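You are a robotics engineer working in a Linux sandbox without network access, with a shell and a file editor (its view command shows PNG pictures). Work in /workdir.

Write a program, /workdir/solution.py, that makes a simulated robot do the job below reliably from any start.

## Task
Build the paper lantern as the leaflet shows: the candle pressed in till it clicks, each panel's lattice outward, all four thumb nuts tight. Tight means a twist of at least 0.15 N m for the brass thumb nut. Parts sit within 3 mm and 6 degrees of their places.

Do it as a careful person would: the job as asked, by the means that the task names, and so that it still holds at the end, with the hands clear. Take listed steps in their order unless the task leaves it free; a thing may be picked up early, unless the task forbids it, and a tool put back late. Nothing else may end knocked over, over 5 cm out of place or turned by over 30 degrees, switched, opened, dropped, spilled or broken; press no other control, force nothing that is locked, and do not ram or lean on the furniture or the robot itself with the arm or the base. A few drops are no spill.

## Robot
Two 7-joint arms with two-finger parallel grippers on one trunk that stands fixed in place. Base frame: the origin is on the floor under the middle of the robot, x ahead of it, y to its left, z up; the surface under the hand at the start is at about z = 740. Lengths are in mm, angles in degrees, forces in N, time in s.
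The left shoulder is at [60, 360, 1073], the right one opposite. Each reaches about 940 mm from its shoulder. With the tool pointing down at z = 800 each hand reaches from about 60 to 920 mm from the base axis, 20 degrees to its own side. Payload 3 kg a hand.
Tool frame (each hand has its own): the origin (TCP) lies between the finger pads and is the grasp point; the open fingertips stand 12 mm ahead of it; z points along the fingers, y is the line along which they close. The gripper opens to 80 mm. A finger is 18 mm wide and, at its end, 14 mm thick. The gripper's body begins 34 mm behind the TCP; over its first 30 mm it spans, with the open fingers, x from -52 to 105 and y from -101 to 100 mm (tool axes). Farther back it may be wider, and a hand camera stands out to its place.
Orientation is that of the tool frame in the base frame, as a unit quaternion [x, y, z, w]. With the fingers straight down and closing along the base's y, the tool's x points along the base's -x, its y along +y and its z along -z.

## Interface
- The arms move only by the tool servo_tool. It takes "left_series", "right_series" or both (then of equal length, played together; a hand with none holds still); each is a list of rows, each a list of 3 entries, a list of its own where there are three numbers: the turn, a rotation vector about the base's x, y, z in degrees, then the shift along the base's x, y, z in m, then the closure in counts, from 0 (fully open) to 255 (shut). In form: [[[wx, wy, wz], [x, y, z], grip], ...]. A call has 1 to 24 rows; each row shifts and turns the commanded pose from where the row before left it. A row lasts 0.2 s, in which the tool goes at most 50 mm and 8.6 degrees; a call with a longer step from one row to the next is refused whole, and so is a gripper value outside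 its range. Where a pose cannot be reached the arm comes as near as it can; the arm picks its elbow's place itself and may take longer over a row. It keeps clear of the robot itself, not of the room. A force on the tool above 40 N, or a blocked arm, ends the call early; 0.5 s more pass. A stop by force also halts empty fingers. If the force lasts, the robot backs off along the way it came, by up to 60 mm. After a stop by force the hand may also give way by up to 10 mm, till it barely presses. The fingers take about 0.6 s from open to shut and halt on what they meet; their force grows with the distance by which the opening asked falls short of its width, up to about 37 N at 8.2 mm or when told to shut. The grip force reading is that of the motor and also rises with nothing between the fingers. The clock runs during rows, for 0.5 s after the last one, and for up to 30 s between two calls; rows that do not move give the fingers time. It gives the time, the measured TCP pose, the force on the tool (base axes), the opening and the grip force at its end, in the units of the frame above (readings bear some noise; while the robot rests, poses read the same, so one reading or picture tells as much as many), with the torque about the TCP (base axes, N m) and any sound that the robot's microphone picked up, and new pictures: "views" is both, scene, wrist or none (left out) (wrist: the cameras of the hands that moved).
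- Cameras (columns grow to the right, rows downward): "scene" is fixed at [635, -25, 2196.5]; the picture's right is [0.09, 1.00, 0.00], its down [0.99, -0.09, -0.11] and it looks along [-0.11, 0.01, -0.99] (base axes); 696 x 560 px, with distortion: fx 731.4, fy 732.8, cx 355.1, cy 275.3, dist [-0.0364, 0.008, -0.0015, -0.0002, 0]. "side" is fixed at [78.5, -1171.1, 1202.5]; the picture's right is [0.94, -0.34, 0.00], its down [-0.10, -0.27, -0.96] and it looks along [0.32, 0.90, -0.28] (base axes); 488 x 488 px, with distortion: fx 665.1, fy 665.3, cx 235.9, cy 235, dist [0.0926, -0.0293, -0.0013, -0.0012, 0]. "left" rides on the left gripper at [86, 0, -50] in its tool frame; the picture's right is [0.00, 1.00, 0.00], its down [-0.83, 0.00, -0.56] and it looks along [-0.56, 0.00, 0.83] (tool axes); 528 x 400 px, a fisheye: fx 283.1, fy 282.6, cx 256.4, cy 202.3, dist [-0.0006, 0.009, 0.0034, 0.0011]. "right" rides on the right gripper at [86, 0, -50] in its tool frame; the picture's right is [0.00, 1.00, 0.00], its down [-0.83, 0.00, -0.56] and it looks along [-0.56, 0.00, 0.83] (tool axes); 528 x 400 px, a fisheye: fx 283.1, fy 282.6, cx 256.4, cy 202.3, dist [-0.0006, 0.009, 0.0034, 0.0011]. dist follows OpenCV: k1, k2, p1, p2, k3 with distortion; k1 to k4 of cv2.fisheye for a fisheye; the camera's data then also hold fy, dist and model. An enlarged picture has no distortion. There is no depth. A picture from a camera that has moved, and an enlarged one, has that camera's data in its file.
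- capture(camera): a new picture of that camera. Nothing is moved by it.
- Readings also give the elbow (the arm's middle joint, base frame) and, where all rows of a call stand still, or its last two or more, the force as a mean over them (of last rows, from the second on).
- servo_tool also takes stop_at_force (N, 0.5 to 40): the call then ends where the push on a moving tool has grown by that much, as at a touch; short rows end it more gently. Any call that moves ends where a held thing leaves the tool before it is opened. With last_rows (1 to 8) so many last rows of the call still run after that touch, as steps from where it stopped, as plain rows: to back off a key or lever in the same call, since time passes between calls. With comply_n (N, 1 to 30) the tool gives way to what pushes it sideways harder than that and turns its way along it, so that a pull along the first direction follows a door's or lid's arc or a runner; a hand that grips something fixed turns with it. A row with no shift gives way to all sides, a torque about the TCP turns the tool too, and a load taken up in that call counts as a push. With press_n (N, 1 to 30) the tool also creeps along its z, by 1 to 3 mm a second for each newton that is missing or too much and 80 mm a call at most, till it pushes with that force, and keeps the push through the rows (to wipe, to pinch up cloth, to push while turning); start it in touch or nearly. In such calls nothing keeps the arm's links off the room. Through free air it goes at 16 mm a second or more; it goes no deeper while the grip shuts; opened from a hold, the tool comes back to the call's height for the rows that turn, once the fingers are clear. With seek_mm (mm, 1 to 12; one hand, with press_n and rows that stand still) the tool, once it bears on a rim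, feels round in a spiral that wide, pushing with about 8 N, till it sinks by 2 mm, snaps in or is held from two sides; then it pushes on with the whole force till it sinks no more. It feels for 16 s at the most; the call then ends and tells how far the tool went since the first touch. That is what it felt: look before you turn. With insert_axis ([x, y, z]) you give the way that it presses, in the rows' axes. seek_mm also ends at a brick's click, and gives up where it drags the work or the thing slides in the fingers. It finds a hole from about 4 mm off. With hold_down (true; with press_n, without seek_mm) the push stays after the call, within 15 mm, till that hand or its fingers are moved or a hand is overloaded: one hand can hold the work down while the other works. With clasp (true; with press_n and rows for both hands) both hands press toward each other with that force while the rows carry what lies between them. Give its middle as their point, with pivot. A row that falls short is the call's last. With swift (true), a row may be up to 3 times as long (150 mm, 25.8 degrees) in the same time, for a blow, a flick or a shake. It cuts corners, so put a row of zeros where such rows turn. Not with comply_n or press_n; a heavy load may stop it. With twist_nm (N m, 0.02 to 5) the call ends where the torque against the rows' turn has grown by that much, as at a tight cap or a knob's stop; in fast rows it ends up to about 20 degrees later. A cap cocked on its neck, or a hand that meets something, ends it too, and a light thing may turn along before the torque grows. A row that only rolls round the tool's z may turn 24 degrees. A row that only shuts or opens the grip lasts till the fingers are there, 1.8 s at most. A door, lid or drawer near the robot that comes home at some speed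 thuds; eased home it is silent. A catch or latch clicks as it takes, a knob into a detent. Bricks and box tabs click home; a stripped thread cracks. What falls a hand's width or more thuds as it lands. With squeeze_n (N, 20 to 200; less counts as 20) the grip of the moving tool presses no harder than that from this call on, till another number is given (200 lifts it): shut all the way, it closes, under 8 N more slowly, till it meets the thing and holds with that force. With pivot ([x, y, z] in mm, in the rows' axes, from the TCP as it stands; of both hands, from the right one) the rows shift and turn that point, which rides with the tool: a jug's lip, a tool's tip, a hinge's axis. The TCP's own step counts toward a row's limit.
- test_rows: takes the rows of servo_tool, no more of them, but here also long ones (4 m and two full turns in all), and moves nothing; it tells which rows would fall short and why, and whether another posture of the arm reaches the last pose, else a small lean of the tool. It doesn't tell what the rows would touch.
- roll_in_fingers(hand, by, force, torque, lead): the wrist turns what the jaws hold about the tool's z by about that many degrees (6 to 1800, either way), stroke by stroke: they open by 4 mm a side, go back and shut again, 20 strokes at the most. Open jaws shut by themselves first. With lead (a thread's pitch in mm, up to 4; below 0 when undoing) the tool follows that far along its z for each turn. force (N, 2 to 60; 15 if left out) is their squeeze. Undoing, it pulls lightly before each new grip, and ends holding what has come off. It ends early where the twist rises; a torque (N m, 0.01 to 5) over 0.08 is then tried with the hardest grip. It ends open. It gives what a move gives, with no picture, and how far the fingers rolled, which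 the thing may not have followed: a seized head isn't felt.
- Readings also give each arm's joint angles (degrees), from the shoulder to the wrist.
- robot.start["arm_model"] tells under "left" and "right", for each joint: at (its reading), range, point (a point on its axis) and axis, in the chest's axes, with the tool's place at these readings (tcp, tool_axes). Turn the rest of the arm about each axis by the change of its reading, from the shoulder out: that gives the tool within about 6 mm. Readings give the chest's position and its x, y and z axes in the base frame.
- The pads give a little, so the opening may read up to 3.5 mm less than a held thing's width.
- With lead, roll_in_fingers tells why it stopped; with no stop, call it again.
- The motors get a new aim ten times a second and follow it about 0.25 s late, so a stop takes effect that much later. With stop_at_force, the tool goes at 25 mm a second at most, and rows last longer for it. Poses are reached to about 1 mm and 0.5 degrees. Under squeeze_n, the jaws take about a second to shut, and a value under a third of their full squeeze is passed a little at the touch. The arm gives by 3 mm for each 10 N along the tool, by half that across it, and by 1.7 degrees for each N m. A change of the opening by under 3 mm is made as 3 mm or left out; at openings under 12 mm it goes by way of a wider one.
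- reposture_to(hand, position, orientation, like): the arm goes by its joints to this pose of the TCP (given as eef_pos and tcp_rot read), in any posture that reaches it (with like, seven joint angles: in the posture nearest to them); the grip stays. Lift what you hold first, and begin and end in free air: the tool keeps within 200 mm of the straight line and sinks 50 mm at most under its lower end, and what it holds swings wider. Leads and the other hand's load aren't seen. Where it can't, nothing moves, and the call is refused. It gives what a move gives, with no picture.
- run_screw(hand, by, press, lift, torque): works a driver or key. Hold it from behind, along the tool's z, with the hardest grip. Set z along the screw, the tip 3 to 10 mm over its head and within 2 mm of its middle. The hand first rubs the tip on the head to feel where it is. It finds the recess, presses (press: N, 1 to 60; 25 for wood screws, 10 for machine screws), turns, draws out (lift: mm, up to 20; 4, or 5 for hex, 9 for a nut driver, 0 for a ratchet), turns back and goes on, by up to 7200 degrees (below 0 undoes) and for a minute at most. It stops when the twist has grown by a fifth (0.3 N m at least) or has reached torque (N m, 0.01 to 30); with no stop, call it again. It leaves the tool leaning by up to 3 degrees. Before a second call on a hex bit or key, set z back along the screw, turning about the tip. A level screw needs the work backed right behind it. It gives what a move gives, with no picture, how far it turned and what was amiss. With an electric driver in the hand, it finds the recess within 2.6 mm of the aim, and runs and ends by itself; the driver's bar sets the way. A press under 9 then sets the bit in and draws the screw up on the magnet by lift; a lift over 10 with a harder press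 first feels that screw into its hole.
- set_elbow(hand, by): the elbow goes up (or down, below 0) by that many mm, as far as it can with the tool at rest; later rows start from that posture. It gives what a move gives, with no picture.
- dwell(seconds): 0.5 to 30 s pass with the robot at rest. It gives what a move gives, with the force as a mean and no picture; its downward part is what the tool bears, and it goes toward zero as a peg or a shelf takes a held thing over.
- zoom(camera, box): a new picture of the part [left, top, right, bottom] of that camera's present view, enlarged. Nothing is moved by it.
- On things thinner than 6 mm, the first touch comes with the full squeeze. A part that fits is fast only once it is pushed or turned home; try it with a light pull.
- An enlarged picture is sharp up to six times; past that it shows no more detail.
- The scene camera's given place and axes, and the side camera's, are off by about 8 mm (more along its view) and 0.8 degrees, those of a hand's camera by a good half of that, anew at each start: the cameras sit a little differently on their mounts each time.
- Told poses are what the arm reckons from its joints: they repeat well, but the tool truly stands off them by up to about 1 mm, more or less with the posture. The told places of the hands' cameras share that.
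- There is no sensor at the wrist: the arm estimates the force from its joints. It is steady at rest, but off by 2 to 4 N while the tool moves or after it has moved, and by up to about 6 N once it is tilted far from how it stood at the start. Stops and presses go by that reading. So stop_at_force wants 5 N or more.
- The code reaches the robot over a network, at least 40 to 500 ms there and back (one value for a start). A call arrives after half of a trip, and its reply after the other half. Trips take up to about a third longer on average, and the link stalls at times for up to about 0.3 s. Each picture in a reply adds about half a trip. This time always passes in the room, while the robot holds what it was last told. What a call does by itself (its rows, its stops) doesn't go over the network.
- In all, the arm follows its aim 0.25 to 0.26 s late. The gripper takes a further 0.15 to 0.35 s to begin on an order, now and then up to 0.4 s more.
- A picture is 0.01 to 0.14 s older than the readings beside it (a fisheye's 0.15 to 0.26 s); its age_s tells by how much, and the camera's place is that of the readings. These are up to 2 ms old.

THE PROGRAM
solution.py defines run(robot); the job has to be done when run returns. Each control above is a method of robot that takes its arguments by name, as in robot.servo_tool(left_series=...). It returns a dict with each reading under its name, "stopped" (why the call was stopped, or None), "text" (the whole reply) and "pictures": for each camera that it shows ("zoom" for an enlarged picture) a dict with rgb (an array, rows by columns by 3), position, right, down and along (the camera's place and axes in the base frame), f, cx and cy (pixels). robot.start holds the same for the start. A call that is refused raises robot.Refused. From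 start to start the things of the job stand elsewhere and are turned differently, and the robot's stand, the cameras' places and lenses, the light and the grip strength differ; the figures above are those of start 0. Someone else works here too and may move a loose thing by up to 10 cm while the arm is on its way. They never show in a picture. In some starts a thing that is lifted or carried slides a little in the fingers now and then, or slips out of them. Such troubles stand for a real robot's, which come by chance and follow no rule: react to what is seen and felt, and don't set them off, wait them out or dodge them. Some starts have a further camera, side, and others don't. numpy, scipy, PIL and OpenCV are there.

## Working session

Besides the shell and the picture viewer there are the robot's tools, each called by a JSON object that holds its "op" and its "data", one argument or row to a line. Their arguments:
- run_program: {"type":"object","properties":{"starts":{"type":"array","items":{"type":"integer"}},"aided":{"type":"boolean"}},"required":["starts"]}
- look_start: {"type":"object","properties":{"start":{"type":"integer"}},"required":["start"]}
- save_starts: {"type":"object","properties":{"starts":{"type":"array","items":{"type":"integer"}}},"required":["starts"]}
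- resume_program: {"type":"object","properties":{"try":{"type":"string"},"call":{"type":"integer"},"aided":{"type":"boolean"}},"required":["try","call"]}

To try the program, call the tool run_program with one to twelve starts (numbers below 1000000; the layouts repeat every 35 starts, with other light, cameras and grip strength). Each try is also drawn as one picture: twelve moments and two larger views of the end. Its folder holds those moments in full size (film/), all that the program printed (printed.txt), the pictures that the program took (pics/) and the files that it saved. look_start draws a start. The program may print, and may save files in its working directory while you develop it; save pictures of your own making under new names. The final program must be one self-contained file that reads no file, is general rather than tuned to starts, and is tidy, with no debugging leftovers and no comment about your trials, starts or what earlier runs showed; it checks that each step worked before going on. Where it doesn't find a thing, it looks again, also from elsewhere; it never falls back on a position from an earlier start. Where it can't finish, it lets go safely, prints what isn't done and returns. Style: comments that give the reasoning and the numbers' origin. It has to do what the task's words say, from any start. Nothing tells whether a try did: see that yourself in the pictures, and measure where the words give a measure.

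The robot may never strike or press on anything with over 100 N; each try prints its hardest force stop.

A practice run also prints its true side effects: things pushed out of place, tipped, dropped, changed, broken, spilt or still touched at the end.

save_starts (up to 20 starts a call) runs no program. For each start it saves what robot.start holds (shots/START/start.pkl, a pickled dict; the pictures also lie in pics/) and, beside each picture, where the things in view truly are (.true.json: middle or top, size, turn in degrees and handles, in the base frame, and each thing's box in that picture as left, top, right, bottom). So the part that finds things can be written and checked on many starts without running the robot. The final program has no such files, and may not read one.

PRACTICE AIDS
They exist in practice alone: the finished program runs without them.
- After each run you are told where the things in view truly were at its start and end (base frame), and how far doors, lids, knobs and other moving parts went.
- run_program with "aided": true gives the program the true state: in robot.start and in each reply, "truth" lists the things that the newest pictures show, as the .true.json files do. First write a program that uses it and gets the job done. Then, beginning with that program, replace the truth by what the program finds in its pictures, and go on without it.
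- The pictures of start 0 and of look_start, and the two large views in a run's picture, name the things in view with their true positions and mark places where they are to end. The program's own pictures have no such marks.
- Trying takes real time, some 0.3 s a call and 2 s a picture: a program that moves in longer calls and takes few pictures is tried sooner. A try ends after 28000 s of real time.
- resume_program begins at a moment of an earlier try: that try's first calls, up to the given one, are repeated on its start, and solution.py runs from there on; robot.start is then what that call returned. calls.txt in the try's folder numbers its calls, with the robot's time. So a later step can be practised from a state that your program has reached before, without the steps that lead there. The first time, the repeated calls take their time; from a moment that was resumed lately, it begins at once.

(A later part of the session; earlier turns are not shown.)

```bash
cd /workdir; ls; wc -l src/*; cat src/a_geometry.py src/b_camera.py
```

```text
build.py
cam.py
dev.py
devlayer.py
e1.py
e10.py
e11.py
e12.py
e13.py
e2.py
e3.py
e4.py
e5.py
e6.py
e7.py
e8.py
e9.py
ed.py
exp.py
explib.py
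lib0.py
m.png
mont.py
o1.txt
pics
runs
shots
solution.py
src
src_ctx5
start0
sv.py
t1.py
t_d2.py
t_dbg.py
t_fing.py
t_fing2.py
t_lay.py
t_plan.py
t_reach.py
t_srch.py
t_survey.py
t_sv.py
t_x.py
truth.py
tw.py
view
x_resume.py
x_survey.py
   216 src/a_geometry.py
   145 src/b_camera.py
   276 src/c_vision.py
   203 src/d_arm.py
   168 src/e_plan.py
   267 src/f_bench.py
   454 src/g_job.py
   267 src/h_lantern.py
  1996 total
"""Builds the paper lantern: candle, four posts, four panels, top frame, four thumb nuts.

The program keeps a model of every part (a few convex solids each). The hand cameras find the
parts by matching that model to their pictures, first coarsely by colour, then by edges. The same
model serves to choose grips that the arm can reach and that keep the hand off everything else.
Lengths are in mm, angles in degrees, forces in N; a pose is a 4 x 4 matrix.
"""
from contextlib import contextmanager

import cv2
import numpy as np
from scipy import ndimage
from scipy.spatial.distance import cdist
from scipy.spatial.transform import Rotation

# ---------------------------------------------------------------------------------------------
# Poses
# ---------------------------------------------------------------------------------------------


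def pose(x=0.0, y=0.0, z=0.0, yaw=0.0, pitch=0.0, roll=0.0):
    result = np.eye(4)
    result[:3, :3] = Rotation.from_euler("ZYX", [yaw, pitch, roll], degrees=True).as_matrix()
    result[:3, 3] = x, y, z
    return result


def inverse(T):
    return np.linalg.inv(T)


def apply(T, points):
    return np.asarray(points, float) @ T[:3, :3].T + T[:3, 3]


def raised(T, height):
    return pose(z=height) @ T


def turned(T, yaw):
    """About the vertical through its own origin."""
    return pose(*T[:3, 3], yaw) @ pose(*-T[:3, 3]) @ T


def yaw_of(T):
    return np.degrees(np.arctan2(T[1, 0], T[0, 0]))


def tilt_of(T):
    return np.degrees(np.arccos(np.clip(T[2, 2], -1, 1)))


def turn_between(start, end):
    """The rotation vector (degrees, base axes) that turns one pose into the other."""
    return Rotation.from_matrix(end[:3, :3] @ start[:3, :3].T).as_rotvec(degrees=True)


def distance(a, b):
    """Between two poses, as seen from above."""
    return np.linalg.norm(a[:2, 3] - b[:2, 3])


def unit(vectors):
    return vectors / np.maximum(np.linalg.norm(vectors, axis=-1, keepdims=True), 1e-9)


def tool(x, y, z, yaw=0.0, lean=0.0):
    """The tool pointing down. At yaw 0 its camera is on the robot's side; a positive lean points
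    the fingers away from the camera's side, which lowers the camera."""
    return pose(x, y, z, yaw) @ pose(pitch=180 - lean)


def tool_yaw(T):
    return np.degrees(np.arctan2(-T[0, 1], T[1, 1]))


# ---------------------------------------------------------------------------------------------
# The parts, as measured in enlarged pictures
# ---------------------------------------------------------------------------------------------

TABLE = 740.0
GREEN, DARK, WOOD, PALE, BRASS, WHITE, BLACK, HAND = range(8)


class Solid:
    """An upright convex prism of one material."""

    def __init__(self, material, outline, bottom, top, spacing=2.5):
        self.material = material
        outline = np.asarray(outline, float)
        count = len(outline)
        low = np.c_[outline, np.full(count, bottom)]
        high = np.c_[outline, np.full(count, top)]
        sides = np.roll(low, -1, axis=0) - low
        self.corners = np.r_[low, high]
        self.normals = np.r_[unit(np.cross(sides, [0, 0, 1])), [[0, 0, -1], [0, 0, 1]]]
        self.offsets = np.r_[(self.normals[:count] * low).sum(1), -bottom, top]
        edges = zip(np.r_[low, high, low], np.r_[low + sides, high + sides, high])
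        points, tangents = [], []
        for a, b in edges:
            length = np.linalg.norm(b - a)
            samples = int(np.clip(length / spacing, 4 if count == 4 else 1, 30))
            if length > 0.9:
                points.append(a + np.outer((np.arange(samples) + 0.5) / samples, b - a))
                tangents.append(np.tile((b - a) / length, (samples, 1)))
        self.edge_points = np.concatenate(points) if points else np.empty((0, 3))
        self.edge_tangents = np.concatenate(tangents) if points else np.empty((0, 3))
        # What the hand has to keep off: the edges, and rings across the top.
        rim = self.edge_points[self.edge_points[:, 2] == top][::4]
        self.surface = np.concatenate([self.edge_points[::2], self.corners]
                                      + [rim + share * (high.mean(0) - rim) for share in (0.25, 0.5, 0.75)])


def box(material, x, y, z):
    """Each of x, y, z is a range, or a width around zero."""
    (x0, x1), (y0, y1), (z0, z1) = [(-r / 2, r / 2) if np.isscalar(r) else sorted(r) for r in (x, y, z)]
    return Solid(material, [(x0, y0), (x1, y0), (x1, y1), (x0, y1)], z0, z1)


def drum(material, diameter, z, x=0.0, y=0.0, spacing=2.5):
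    count = int(np.clip(diameter * 1.5, 10, 32))
    angles = np.arange(count) * 2 * np.pi / count
    radius = diameter / (1 + np.cos(np.pi / count))
    return Solid(material, np.c_[x + radius * np.cos(angles), y + radius * np.sin(angles)], *z, spacing)


PITCH = 60.0          # the posts stand this far from the lantern's middle, both ways
BASE_TOP = 30.0
CUP_RIM = 41.0
CANDLE_LENGTH = 55.0
POST_LENGTH = 130.0   # from the shoulder to the top of the wood
TENON = 18.0
STUD_TOP = 152.0      # over the post's shoulder
PANEL_HEIGHT = 129.0
FRAME_THICKNESS = 14.0
NUT_HEIGHT = 17.0
CORNERS = [(-1, -1), (1, -1), (1, 1), (-1, 1)]

# A part's origin is the middle of the face that it stands on; a post's is at its shoulder.
# A post's grooves face its +x and +y, a panel's lattice its -y, a candle's wick its +z.
SHAPES = {
    "base": [box(DARK, 150, 150, (0, BASE_TOP)), drum(BRASS, 44.5, (BASE_TOP, CUP_RIM))]
    + [box(BLACK, (53.5 * i, 66.5 * i), (53.5 * j, 66.5 * j), (29.9, 30.01)) for i, j in CORNERS],
    "candle": [drum(WHITE, 36, (2, CANDLE_LENGTH - 2)), drum(WHITE, 33, (0, CANDLE_LENGTH))],
    "post": [box(WOOD, 20, 20, (0, POST_LENGTH)), box(WOOD, 12, 12, (3 - TENON, 0)),
             drum(BRASS, 6, (POST_LENGTH, STUD_TOP - 1.5)), drum(BRASS, 3.6, (POST_LENGTH, STUD_TOP))],
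    "stud": [drum(BRASS, 6, (POST_LENGTH, STUD_TOP - 1.5), spacing=0.7)],
    "panel": [box(DARK, 109, (-2.25, 1.25), (0, PANEL_HEIGHT)), box(WHITE, 109, (1.25, 2.25), (0, PANEL_HEIGHT))],
    "frame": [box(DARK, 150, (49 * i, 75 * i), (0, FRAME_THICKNESS)) for i in (-1, 1)]
    + [box(DARK, (49 * i, 75 * i), 98, (0, FRAME_THICKNESS)) for i in (-1, 1)]
    + [drum(BLACK, 8, (13.9, 14.01), PITCH * i, PITCH * j) for i, j in CORNERS],
    "nut": [drum(BRASS, 24.2, (5, NUT_HEIGHT - 1.5)), drum(BRASS, 22, (4, NUT_HEIGHT)), drum(BRASS, 16, (0, 4))],
    "post stand": [box(PALE, 110, 110, (0, 28))],
    "panel stand": [box(PALE, 135, 160, (0, 26))],
}


class Thing:
    """A part at a pose. One that sits in another (its holder) moves with that one; its home is
    the middle of its play there."""

    def __init__(self, kind, place, holder=None, solids=None):
        self.kind, self.place, self.home, self.holder = kind, place, place, holder
        self.solids = SHAPES[kind] if solids is None else solids
        self.edge_points = np.concatenate([np.empty((0, 3))] + [solid.edge_points for solid in self.solids])
        self.edge_tangents = np.concatenate([np.empty((0, 3))] + [solid.edge_tangents for solid in self.solids])

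    @property
    def pose(self):
        return self.place if self.holder is None else self.holder.pose @ self.place

    @pose.setter
    def pose(self, T):
        self.place = T if self.holder is None else inverse(self.holder.pose) @ T

    def hand_to(self, holder):
        T = self.pose
        self.holder = holder
        self.pose = T

    def settle(self):
        """Onto the table, or home in its holder, so that the errors of many fits don't add up."""
        self.place = self.home if self.holder else raised(self.place, TABLE - self.corners()[:, 2].min())

    def turn_round(self, yaw):
        self.place, self.home = self.place @ pose(yaw=yaw), self.home @ pose(yaw=yaw)

    def sits_in(self, other):
        return self.holder is not None and (self.holder is other or self.holder.sits_in(other))

    def middle(self):
        corners = self.corners()
        return (corners.min(0) + corners.max(0)) / 2

    def corners(self):
        return apply(self.pose, np.concatenate([solid.corners for solid in self.solids]))


def cast(origin, directions, things):
    """The material that each ray meets first (the table if nothing else), and how far off."""
    reach = np.full(len(directions), np.inf)
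    material = np.full(len(directions), GREEN)
    for thing in things:
        back = inverse(thing.pose)
        start, rays = apply(back, origin), directions @ back[:3, :3].T
        for solid in thing.solids:
            middle = solid.corners.mean(0) - start
            radius = np.linalg.norm(solid.corners - start - middle, axis=1).max()
            near = np.flatnonzero(middle @ middle - (rays @ middle) ** 2 < radius ** 2)
            slope = rays[near] @ solid.normals.T
            steps = (solid.offsets - solid.normals @ start) / np.where(np.abs(slope) < 1e-9, 1e-9, slope)
            enter = np.where(slope < 0, steps, -np.inf).max(1)
            leave = np.where(slope >= 0, steps, np.inf).min(1)
            hit = (enter < leave) & (enter > 0) & (enter < reach[near])
            reach[near[hit]], material[near[hit]] = enter[hit], solid.material
    return material, reach
# ---------------------------------------------------------------------------------------------
# Pictures
# ---------------------------------------------------------------------------------------------

# The hand camera on its mount as it is told (columns: right, down, along, place in the tool frame).
MOUNT = pose(86.3, 0, -50, yaw=90, roll=-34.22)

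# Pictures are scaled so that the table has this colour. Each material then has a typical
# log(R/G), log(G/B) and log(G/table's G); the first two rise in shade. Per material: the three
# means, the slopes of the first two against the third, and the three spreads.
TABLE_COLOUR = np.array([120.0, 145.0, 115.0])
COLOURS = np.array([
    [-0.18, 0.22, -0.10, 0.00, -0.03, 0.030, 0.06, 0.45],   # GREEN
    [0.26, 0.30, -1.10, -0.12, -0.13, 0.085, 0.09, 0.60],   # DARK
    [0.29, 0.48, -0.50, -0.17, -0.25, 0.055, 0.08, 0.45],   # WOOD
    [0.07, 0.32, 0.10, -0.09, -0.17, 0.040, 0.06, 0.40],    # PALE
    [0.42, 1.30, -1.00, -0.10, 0.00, 0.200, 0.42, 0.65],    # BRASS
    [-0.03, 0.10, 0.45, -0.03, -0.20, 0.040, 0.07, 0.30],   # WHITE
    [0.00, 0.10, -2.30, 0.00, 0.00, 0.150, 0.18, 0.65],     # BLACK
], np.float32)


def likelihoods(rgb):
    """How well each colour suits each material; the last entry stands for anything else."""
    red, green, blue = np.moveaxis(np.log(rgb + 4), -1, 0)[..., None]
    shade = green - np.log(np.float32(TABLE_COLOUR[1])) - COLOURS[:, 2]
    misfit = (((red - green - COLOURS[:, 0] - COLOURS[:, 3] * shade) / COLOURS[:, 5]) ** 2
              + ((green - blue - COLOURS[:, 1] - COLOURS[:, 4] * shade) / COLOURS[:, 6]) ** 2
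              + (shade / COLOURS[:, 7]) ** 2)
    density = (1 + misfit / 8) ** -5.5 / COLOURS[:, 5:].prod(1)
    return np.concatenate([density, np.full_like(red, 0.3)], -1)


def told_pose(picture):
    T = np.eye(4)
    T[:3, :3] = Rotation.from_matrix(np.c_[picture["right"], picture["down"], picture["along"]]).as_matrix()
    T[:3, 3] = picture["position"]
    return T


def colour_balance(picture):
    """The gains that give the table its colour, from a wide picture that it fills for the most part."""
    rgb = picture["rgb"][40:280, 100:-100].reshape(-1, 3).astype(float) + 1
    greenish = (rgb[:, 1] > 1.01 * rgb[:, 0]) & (rgb[:, 1] > 1.12 * rgb[:, 2])
    return TABLE_COLOUR / np.median(rgb[greenish] if greenish.mean() > 0.1 else rgb, axis=0)


class Lens:
    """Maps points in the camera's axes to pixels (of the fisheye, or of an enlargement)."""

    def __init__(self, picture):
        self.focal = np.array([picture["f"], picture.get("fy", picture["f"])])
        self.middle = np.array([picture["cx"], picture["cy"]])
        self.size = np.array(picture["rgb"].shape[1::-1])
        self.fisheye = picture["dist"] if picture.get("model") == "fisheye" else None

    def project(self, points):
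        radius = np.maximum(np.hypot(points[..., 0], points[..., 1]), 1e-9)
        angle = np.arctan2(radius, points[..., 2])
        if self.fisheye is None:
            spread = np.tan(np.minimum(angle, 1.5))
        else:
            spread = angle * np.polyval([*self.fisheye[::-1], 1], angle ** 2)
        return self.middle + self.focal * points[..., :2] * (spread / radius)[..., None]


class View:
    """A hand camera's picture with its colour cast taken out, and where the camera was."""

    def __init__(self, picture, mount, balance, screens):
        self.lens = Lens(picture)
        self.tool = told_pose(picture) @ inverse(MOUNT)
        self.mount = mount
        self.rgb = (picture["rgb"] * balance).astype(np.float32)
        self.screens = [Thing("hand", self.tool, solids=screens)]   # the hand hides things too
        self._materials = None

    @property
    def camera(self):
        return self.tool @ self.mount.pose

    @property
    def materials(self):
        """For each pixel, the chance that it shows each material."""
        if self._materials is None:
            odds = likelihoods(cv2.GaussianBlur(self.rgb, (0, 0), 0.7))
            self._materials = odds / odds.sum(-1, keepdims=True)
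        return self._materials

    def project(self, points):
        return self.lens.project(apply(inverse(self.camera), points))

    def shows(self, pixels):
        inside = ((pixels >= 1) & (pixels <= self.lens.size - 2)).all(-1)
        if self.lens.fisheye is not None:   # the fisheye's corners are black
            inside &= np.linalg.norm((pixels - self.lens.middle) / self.lens.focal, axis=-1) < 1.05
        return inside

    def colours(self, pixels):
        """Pixels come as rows by columns by 2."""
        grid = pixels.astype(np.float32)
        return cv2.remap(self.rgb, grid[..., 0], grid[..., 1], cv2.INTER_LINEAR, borderMode=cv2.BORDER_REPLICATE)

    def cast(self, points, things):
        origin = self.camera[:3, 3]
        return cast(origin, unit(points - origin), [*things, *self.screens])

    def uncovered(self, things):
        """The pixels that neither the hand nor one of these things takes up."""
        free = np.ones(self.rgb.shape[:2], np.uint8)
        for thing in [*things, *self.screens]:
            for solid in thing.solids:
                points = apply(inverse(self.camera) @ thing.pose, np.r_[solid.corners, solid.edge_points])
                points = points[points[:, 2] > 0.2 * np.linalg.norm(points, axis=1)]
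                if len(points) > 2:
                    cv2.fillConvexPoly(free, cv2.convexHull(np.round(self.lens.project(points)).astype(np.int32)), 0)
        return free > 0

    def look_up(self, points, uncovered):
        """The pixel (row, column) of each point, and whether the picture tells anything there."""
        pixels = self.project(points)
        columns, rows = np.moveaxis(np.clip(np.round(pixels), 0, self.lens.size - 1).astype(int), -1, 0)
        return rows, columns, self.shows(pixels) & uncovered[rows, columns]


def hand_solids(opening):
    """A cover for what the camera sees of its own hand."""
    solids = [box(HAND, 60, 210, (-100, -29))]
    for side in (-1, 1):
        inner = side * opening / 2
        solids += [box(HAND, 18.4, (inner, inner + side * 14.5), (-7, 11)),
                   box(HAND, 23, (inner + side * 7, inner + side * 28), (-34, -5))]
    return solids


def fingertips(T, opening):
    """The black pads and the white ends of the fingers behind them. Only the edges around the
    faces toward the camera are plain enough to measure."""
    tips = Thing("fingertips", T, solids=[
        box(material, 18, side * (opening / 2 + np.array(depths)), (-5, 10.35))
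        for side in (-1, 1) for material, depths in ((BLACK, (0.3, 9.6)), (WHITE, (9.6, 13.9)))])
    x, y, z = tips.edge_points.T
    plain = (x > 8.9) & (np.abs(y) > opening / 2 + 2) & (np.abs(y) < opening / 2 + 13) & (z > -4)
    tips.edge_points, tips.edge_tangents = tips.edge_points[plain], tips.edge_tangents[plain]
    return tips
```

```bash
cd /workdir; cat src/c_vision.py
```

```text
# ---------------------------------------------------------------------------------------------
# Finding things by their colours
# ---------------------------------------------------------------------------------------------

CELL = 5.0
GRID = np.stack(np.meshgrid(np.arange(200, 1150, CELL), np.arange(-800, 800, CELL), indexing="ij"), -1)


def grid_at(height):
    return np.concatenate([GRID, np.full((*GRID.shape[:2], 1), height)], -1)


def cell_at(points):
    index = np.round((points[..., :2] - GRID[0, 0]) / CELL).clip(0, np.array(GRID.shape[:2]) - 1)
    return tuple(index.astype(int).T)


def material_map(views, things, material, height):
    """For each cell of the table: the views' summed chances of that material at that height,
    and how many views show the cell past the known things."""
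    total, count = np.zeros(GRID.shape[:2]), np.zeros(GRID.shape[:2])
    for view in views:
        rows, columns, shown = view.look_up(grid_at(height), view.uncovered(things))
        total += view.materials[rows, columns, material] * shown
        count += shown
    return total, count


def appearance(view, group):
    """Sample points of the group as this view would see it, and of the table right around it:
    their places, materials and weights. Small patches weigh more than their area."""
    origin = view.camera[:3, 3]
    corners = np.concatenate([thing.corners() for thing in group])
    shadow = origin + (corners - origin) * ((origin[2] - TABLE) / np.maximum(origin[2] - corners[:, 2:], 20))
    askew = pose(yaw=yaw_of(group[0].pose) + 17)   # so that no row of samples runs along an edge
    shadow = apply(inverse(askew), shadow)
    low, high = shadow.min(0) - 10, shadow.max(0) + 10
    step = np.sqrt(np.prod((high - low)[:2]) / 900)
    x, y = np.meshgrid(np.arange(low[0], high[0], step), np.arange(low[1], high[1], step))
    spots = apply(askew, np.c_[x.ravel(), y.ravel(), np.full(x.size, TABLE)])
    rays = unit(spots - origin)
    material, reach = cast(origin, rays, group)
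    hit = np.isfinite(reach)
    used = ndimage.binary_dilation(hit.reshape(x.shape), iterations=max(2, int(7 / step))).ravel()
    spots[hit] = origin + rays[hit] * reach[hit, None]
    weights = np.bincount(material[used])[material[used]] ** -0.5
    return spots[used], material[used], weights / weights.sum()


def match(views, masks, group, shifts):
    """How well the group, shifted over the table by each of these, suits the views: 0 to 1."""
    total, seen = 0.05, 0.15   # a place that no view shows scores a third
    for view, uncovered in zip(views, masks):
        points, material, weights = appearance(view, group)
        rows, columns, shown = view.look_up(points + shifts[:, None], uncovered)
        total = total + (view.materials[rows, columns, material] * shown) @ weights
        seen = seen + shown @ weights
    return total / seen


def settle_on(views, masks, group, radius, symmetry):
    """Moves the group to its best match within that radius, in ever finer steps; gives the score."""
    thing = group[0]
    turns = np.arange(-symmetry / 2, symmetry / 2, 15.0) if symmetry else [0]
    for step in (radius / 4, radius / 10, min(radius / 24, 1.5)):
        span = np.arange(-4, 5) * step if step > radius / 5 else np.arange(-2, 3) * step
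        shifts = np.array([(x, y, 0) for x in span for y in span])
        middle, start, best = pose(*thing.corners().mean(0)), thing.pose, (-1, None)
        for turn in turns:
            thing.pose = middle @ pose(yaw=turn) @ inverse(middle) @ start
            scores = match(views, masks, group, shifts)
            if scores.max() > best[0]:
                best = scores.max(), pose(*shifts[scores.argmax()]) @ thing.pose
        thing.pose = best[1]
        if symmetry:
            turns = np.arange(-2, 3) * (turns[1] - turns[0]) / 3
    return best[0]


# Per kind: the material that gives it away and that material's height over the table, the size
# of the patch, and the turn after which the thing looks the same (0: any).
CLUES = {
    "post stand": (PALE, 28, 100, 90), "panel stand": (PALE, 26, 130, 180), "base": (DARK, 30, 130, 90),
    "frame": (DARK, 14, 150, 90), "candle": (WHITE, 25, 35, 180), "nut": (BRASS, 13, 20, 0),
    "post": (WOOD, 15, 50, 180), "panel": (WHITE, 4, 100, 180),
}


def search(views, group, others, where):
    """Moves the group to one place among these cells after another whose colours suit it, the most
    promising first. On a thing they suit to 0.45 or more, and on most others to less than 0.3."""
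    thing = group[0]
    material, height, size, symmetry = CLUES[thing.kind]
    total, count = material_map(views, others, material, TABLE + height)
    green, green_count = material_map(views, others, GREEN, TABLE)
    # A likely place has much of the material, and table all around it.
    green = (green + 0.07) / (green_count + 0.1)
    inner, outer = int(1.6 * size / CELL), int(1.6 * size / CELL) + 6
    ring = ((outer ** 2 * ndimage.uniform_filter(green, outer) - inner ** 2 * ndimage.uniform_filter(green, inner))
            / (outer ** 2 - inner ** 2)).clip(0)
    promise = ndimage.uniform_filter(total / (count + 0.1), int(size / CELL)) * ring ** 2 * where
    masks = [view.uncovered(others) for view in views]
    start, middle = thing.pose, thing.corners().mean(0)
    for _ in range(8):
        if promise.max() < 0.02:
            return
        spot = GRID[np.unravel_index(promise.argmax(), promise.shape)]
        promise[np.linalg.norm(GRID - spot, axis=-1) < 0.6 * size] = 0
        thing.pose = pose(*(spot - middle[:2])) @ start
        score = settle_on(views, masks, group, 0.45 * size, symmetry)
        score *= (np.sqrt(ring) * where)[cell_at(thing.middle())]
        promise[np.linalg.norm(GRID - thing.middle()[:2], axis=-1) < 0.5 * size] = 0
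        if score > 0.3:
            yield score


# ---------------------------------------------------------------------------------------------
# Measuring things by their edges
# ---------------------------------------------------------------------------------------------

PROFILE = np.arange(-15, 16)


def find_edges(view, points, tangents, things, span):
    """For the model's edge points that this view shows between two materials: their indices,
    their directions across the edge in the picture, pixels per mm, and where the picture has
    such an edge within span mm (with a weight, 0 where it has none)."""
    origin = view.camera[:3, 3]
    index = np.flatnonzero(view.shows(view.project(points)))
    across = np.cross(tangents[index], unit(points[index] - origin))
    slanted = np.linalg.norm(across, axis=1) > 0.15
    index, across = index[slanted], unit(across[slanted])
    first, first_reach = view.cast(points[index] - 0.04 * across, things)
    second, second_reach = view.cast(points[index] + 0.04 * across, things)
    nearest = np.minimum(first_reach, second_reach) - np.linalg.norm(points[index] - origin, axis=1)
    usable = (first != second) & (first != HAND) & (second != HAND) & (np.abs(nearest) < 4.0)
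    index, across, first, second = index[usable], across[usable], first[usable], second[usable]
    if not len(index):
        return None
    pixels = view.project(points[index])
    along = unit(view.project(points[index] + 0.5 * tangents[index]) - pixels)
    normal = view.project(points[index] + across) - pixels
    normal -= along * (normal * along).sum(1, keepdims=True)
    scale = np.linalg.norm(normal, axis=1)
    normal = unit(normal)
    step = np.maximum(span * scale / 12, 0.8)
    line = pixels[:, None] + normal[:, None] * (step[:, None] * PROFILE)[..., None]
    colours = np.mean([view.colours(line + k * along[:, None]) for k in (-2, -1, 0, 1, 2)], axis=0)
    # An edge is a peak of the colour's change, with the first material before it and the second after.
    change = np.linalg.norm(colours[:, 2:] - colours[:, :-2], axis=2)
    odds = np.log(likelihoods(colours) + 0.3)
    rows = np.arange(len(index))
    verdict = odds[rows, :, first] - odds[rows, :, second]
    plausible = np.clip((verdict[:, :-6] - verdict[:, 6:]) / 3 - 0.2, 0, 1)
    before, peak, after = change[:, 1:-3], change[:, 2:-2], change[:, 3:-1]
    offsets = step[:, None] * PROFILE[3:-3]
    nearness = np.exp(-0.5 * (offsets / np.maximum(0.7 * span * scale, 1.5)[:, None]) ** 2)
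    merit = np.sqrt(peak) * plausible * nearness * (peak >= before) * (peak > after) * (peak > 5)
    merit *= view.shows(line[:, :-6]) & view.shows(line[:, 6:])
    best = merit.argmax(1)
    before, peak, after = before[rows, best], peak[rows, best], after[rows, best]
    found = offsets[rows, best] + step * 0.5 * (after - before) / np.maximum(2 * peak - before - after, 1e-3)
    weight = (merit[rows, best] > 0.3) * plausible[rows, best] * np.minimum(peak / 20, 1)
    return index, normal, scale, pixels + normal * (found * (weight > 0))[:, None], weight


def fit(views, unknowns, things, span, parts=None):
    """Moves things till their edges lie on those in the views; gives each part's share that do.

    unknowns: for each thing to move, how far it may be off along and about the axes of its own
    frame, or of a pose given as a third entry. things: all that may hide them or lie behind them.
    parts: the things whose edges count, if not the unknowns.
    """
    parts = parts or [unknown[0] for unknown in unknowns]
    things = list({id(thing): thing for thing in [*parts, *things]}.values())
    owner = np.concatenate([np.full(len(part.edge_points), k) for k, part in enumerate(parts)])
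    movers = [(thing, thing.place, inverse(thing.pose) @ about[0] if about else np.eye(4))
              for thing, _, *about in unknowns]
    freedom = np.concatenate([unknown[1] for unknown in unknowns]).astype(float)
    basis = np.diag(freedom)[freedom > 0]
    change = np.zeros(len(basis))

    def move(amounts):
        for (thing, start, about), (x, y, z, roll, pitch, yaw) in zip(movers, (amounts @ basis).reshape(-1, 6)):
            thing.place = start @ about @ pose(x, y, z, yaw, pitch, roll) @ inverse(about)
        return np.concatenate([apply(part.pose, part.edge_points) for part in parts])

    def misses(amounts):
        points = move(amounts)
        return np.concatenate([((view.project(points[index]) - target) * normal).sum(1) / scale
                               for view, (index, normal, scale, target, _) in seen])

    for span in np.geomspace(span, 0.5, max(2, int(np.log2(span) + 3))):
        points = move(change)
        tangents = np.concatenate([part.edge_tangents @ part.pose[:3, :3].T for part in parts])
        seen = [(view, find_edges(view, points, tangents, things, span)) for view in views]
        seen = [(view, edges) for view, edges in seen if edges is not None]
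        if not seen:
            return np.zeros(len(parts))
        index, scale, weight = (np.concatenate([edges[k] for _, edges in seen]) for k in (0, 2, 4))
        noise = np.hypot(0.1, 0.4 / scale)
        for _ in range(4):
            miss = misses(change)
            slope = np.stack([(misses(change + 0.01 * e) - miss) / 0.01 for e in np.eye(len(basis))], 1)
            trust = weight / noise ** 2 / (1 + (miss / np.hypot(1.5 * noise, span / 4)) ** 2) ** 2
            # Neighbouring samples err alike, so a part's count as no more than 40 for each view.
            trust *= np.minimum(1, 40 * len(seen) / np.bincount(owner[index])[owner[index]])
            change -= np.linalg.solve(slope.T @ (trust[:, None] * slope) + np.eye(len(basis)),
                                      slope.T @ (trust * miss) + change)
    agree = (weight > 0) & (np.abs(misses(change)) < 0.3 + 2.5 * noise)
    return np.bincount(owner[index], agree, len(parts)) / np.maximum(np.bincount(owner[index], None, len(parts)), 8)


# ---------------------------------------------------------------------------------------------
# Which way round a part is
# ---------------------------------------------------------------------------------------------


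def brightness(view, points, things):
    """The picture's log brightness at these points, nan where something hides them."""
    pixels = view.project(points)
    hidden = view.cast(points, things)[1] < np.linalg.norm(points - view.camera[:3, 3], axis=1) - 0.5
    return np.where(view.shows(pixels) & ~hidden, np.log(view.colours(pixels[None])[0].mean(1) + 4), np.nan)


def contrast(view, frame, marks, flank, things):
    """How much brighter (or darker, below 0) these marks are than both of what lies flank mm to
    either side of them, along the frame's y; for the marks that the view shows."""
    left, middle, right = (brightness(view, apply(frame, np.add(marks, [0, side * flank, 0])), things)
                           for side in (-1, 0, 1))
    contrasts = middle - np.clip(middle, np.minimum(left, right), np.maximum(left, right))
    return contrasts[np.isfinite(contrasts)]


def groove_turn(views, post, things):
    """The turn that brings the model's grooves onto the post's, or None if the views don't tell.
    A groove shows as a dark strip in a face and as a dark notch in the top; plain wood varies by
    a few percent. Of two opposite faces just one has a groove."""
    notch = [(x, y, POST_LENGTH) for x in (6.5, 7.5, 8.5) for y in (-1, 0, 1)]
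    strip = [(10, y, z) for z in range(30, 125, 10) for y in (-1, 1)]
    evidence = np.zeros(4)
    for side in range(4):
        for view in views:
            for marks in (notch, strip):
                contrasts = contrast(view, post.pose @ pose(yaw=90 * side), marks, 6.5, things)
                if len(contrasts) > 5:
                    evidence[side] += np.clip(np.median(np.abs(contrasts)) / 0.15 - 1, -1, 1)
    x, y = evidence[:2] - evidence[2:]
    return None if min(abs(x), abs(y)) < 0.6 else np.degrees(np.arctan2(np.sign(y), np.sign(x))) - 45


def wick_turn(views, candle, things):
    """0 if the lying candle's wick is where the model has it, 180 if at the other end, else None.
    It is a pale stub, 5 mm long, against the table."""
    evidence = np.zeros(2)
    for end, (face, outward) in enumerate(((CANDLE_LENGTH, 1), (0, -1))):
        for view in views:
            lines = [contrast(view, candle.pose, [(0, y, face + outward * z) for z in (2.5, 3, 3.5, 4)], 3, things)
                     for y in np.arange(-1.5, 1.6, 0.5)]
            evidence[end] = max([evidence[end]] + [np.median(line) for line in lines if len(line) > 1])
    return None if evidence.max() < 0.1 + 2 * evidence.min() else 180 * evidence.argmax()


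def lattice_turn(views, panel, things):
    """0 if the panel's lattice is where the model has it, 180 if on the other face, else None.
    The lattice has a border of dark wood; the paper covers the other face all over."""
    evidence = 0.0
    for side in (-1, 1):
        border = apply(panel.pose, [(x, 2.25 * side, PANEL_HEIGHT - 4) for x in range(-45, 46, 5)])
        for view in views:
            shown = np.isfinite(brightness(view, border, things))
            if shown.sum() > 8 and abs(unit(view.camera[:3, 3] - border[9]) @ panel.pose[:3, 1]) > 0.25:
                red, green, _ = np.median(view.colours(view.project(border[shown])[None])[0], axis=0) + 4
                # Paper in deep shade is dark too, but not reddish.
                evidence -= side * np.clip(min(np.log(110 / green) / 0.3, (np.log(red / green) - 0.1) / 0.08), -1, 1)
    return None if abs(evidence) < 0.6 else 180 * (evidence < 0)
```

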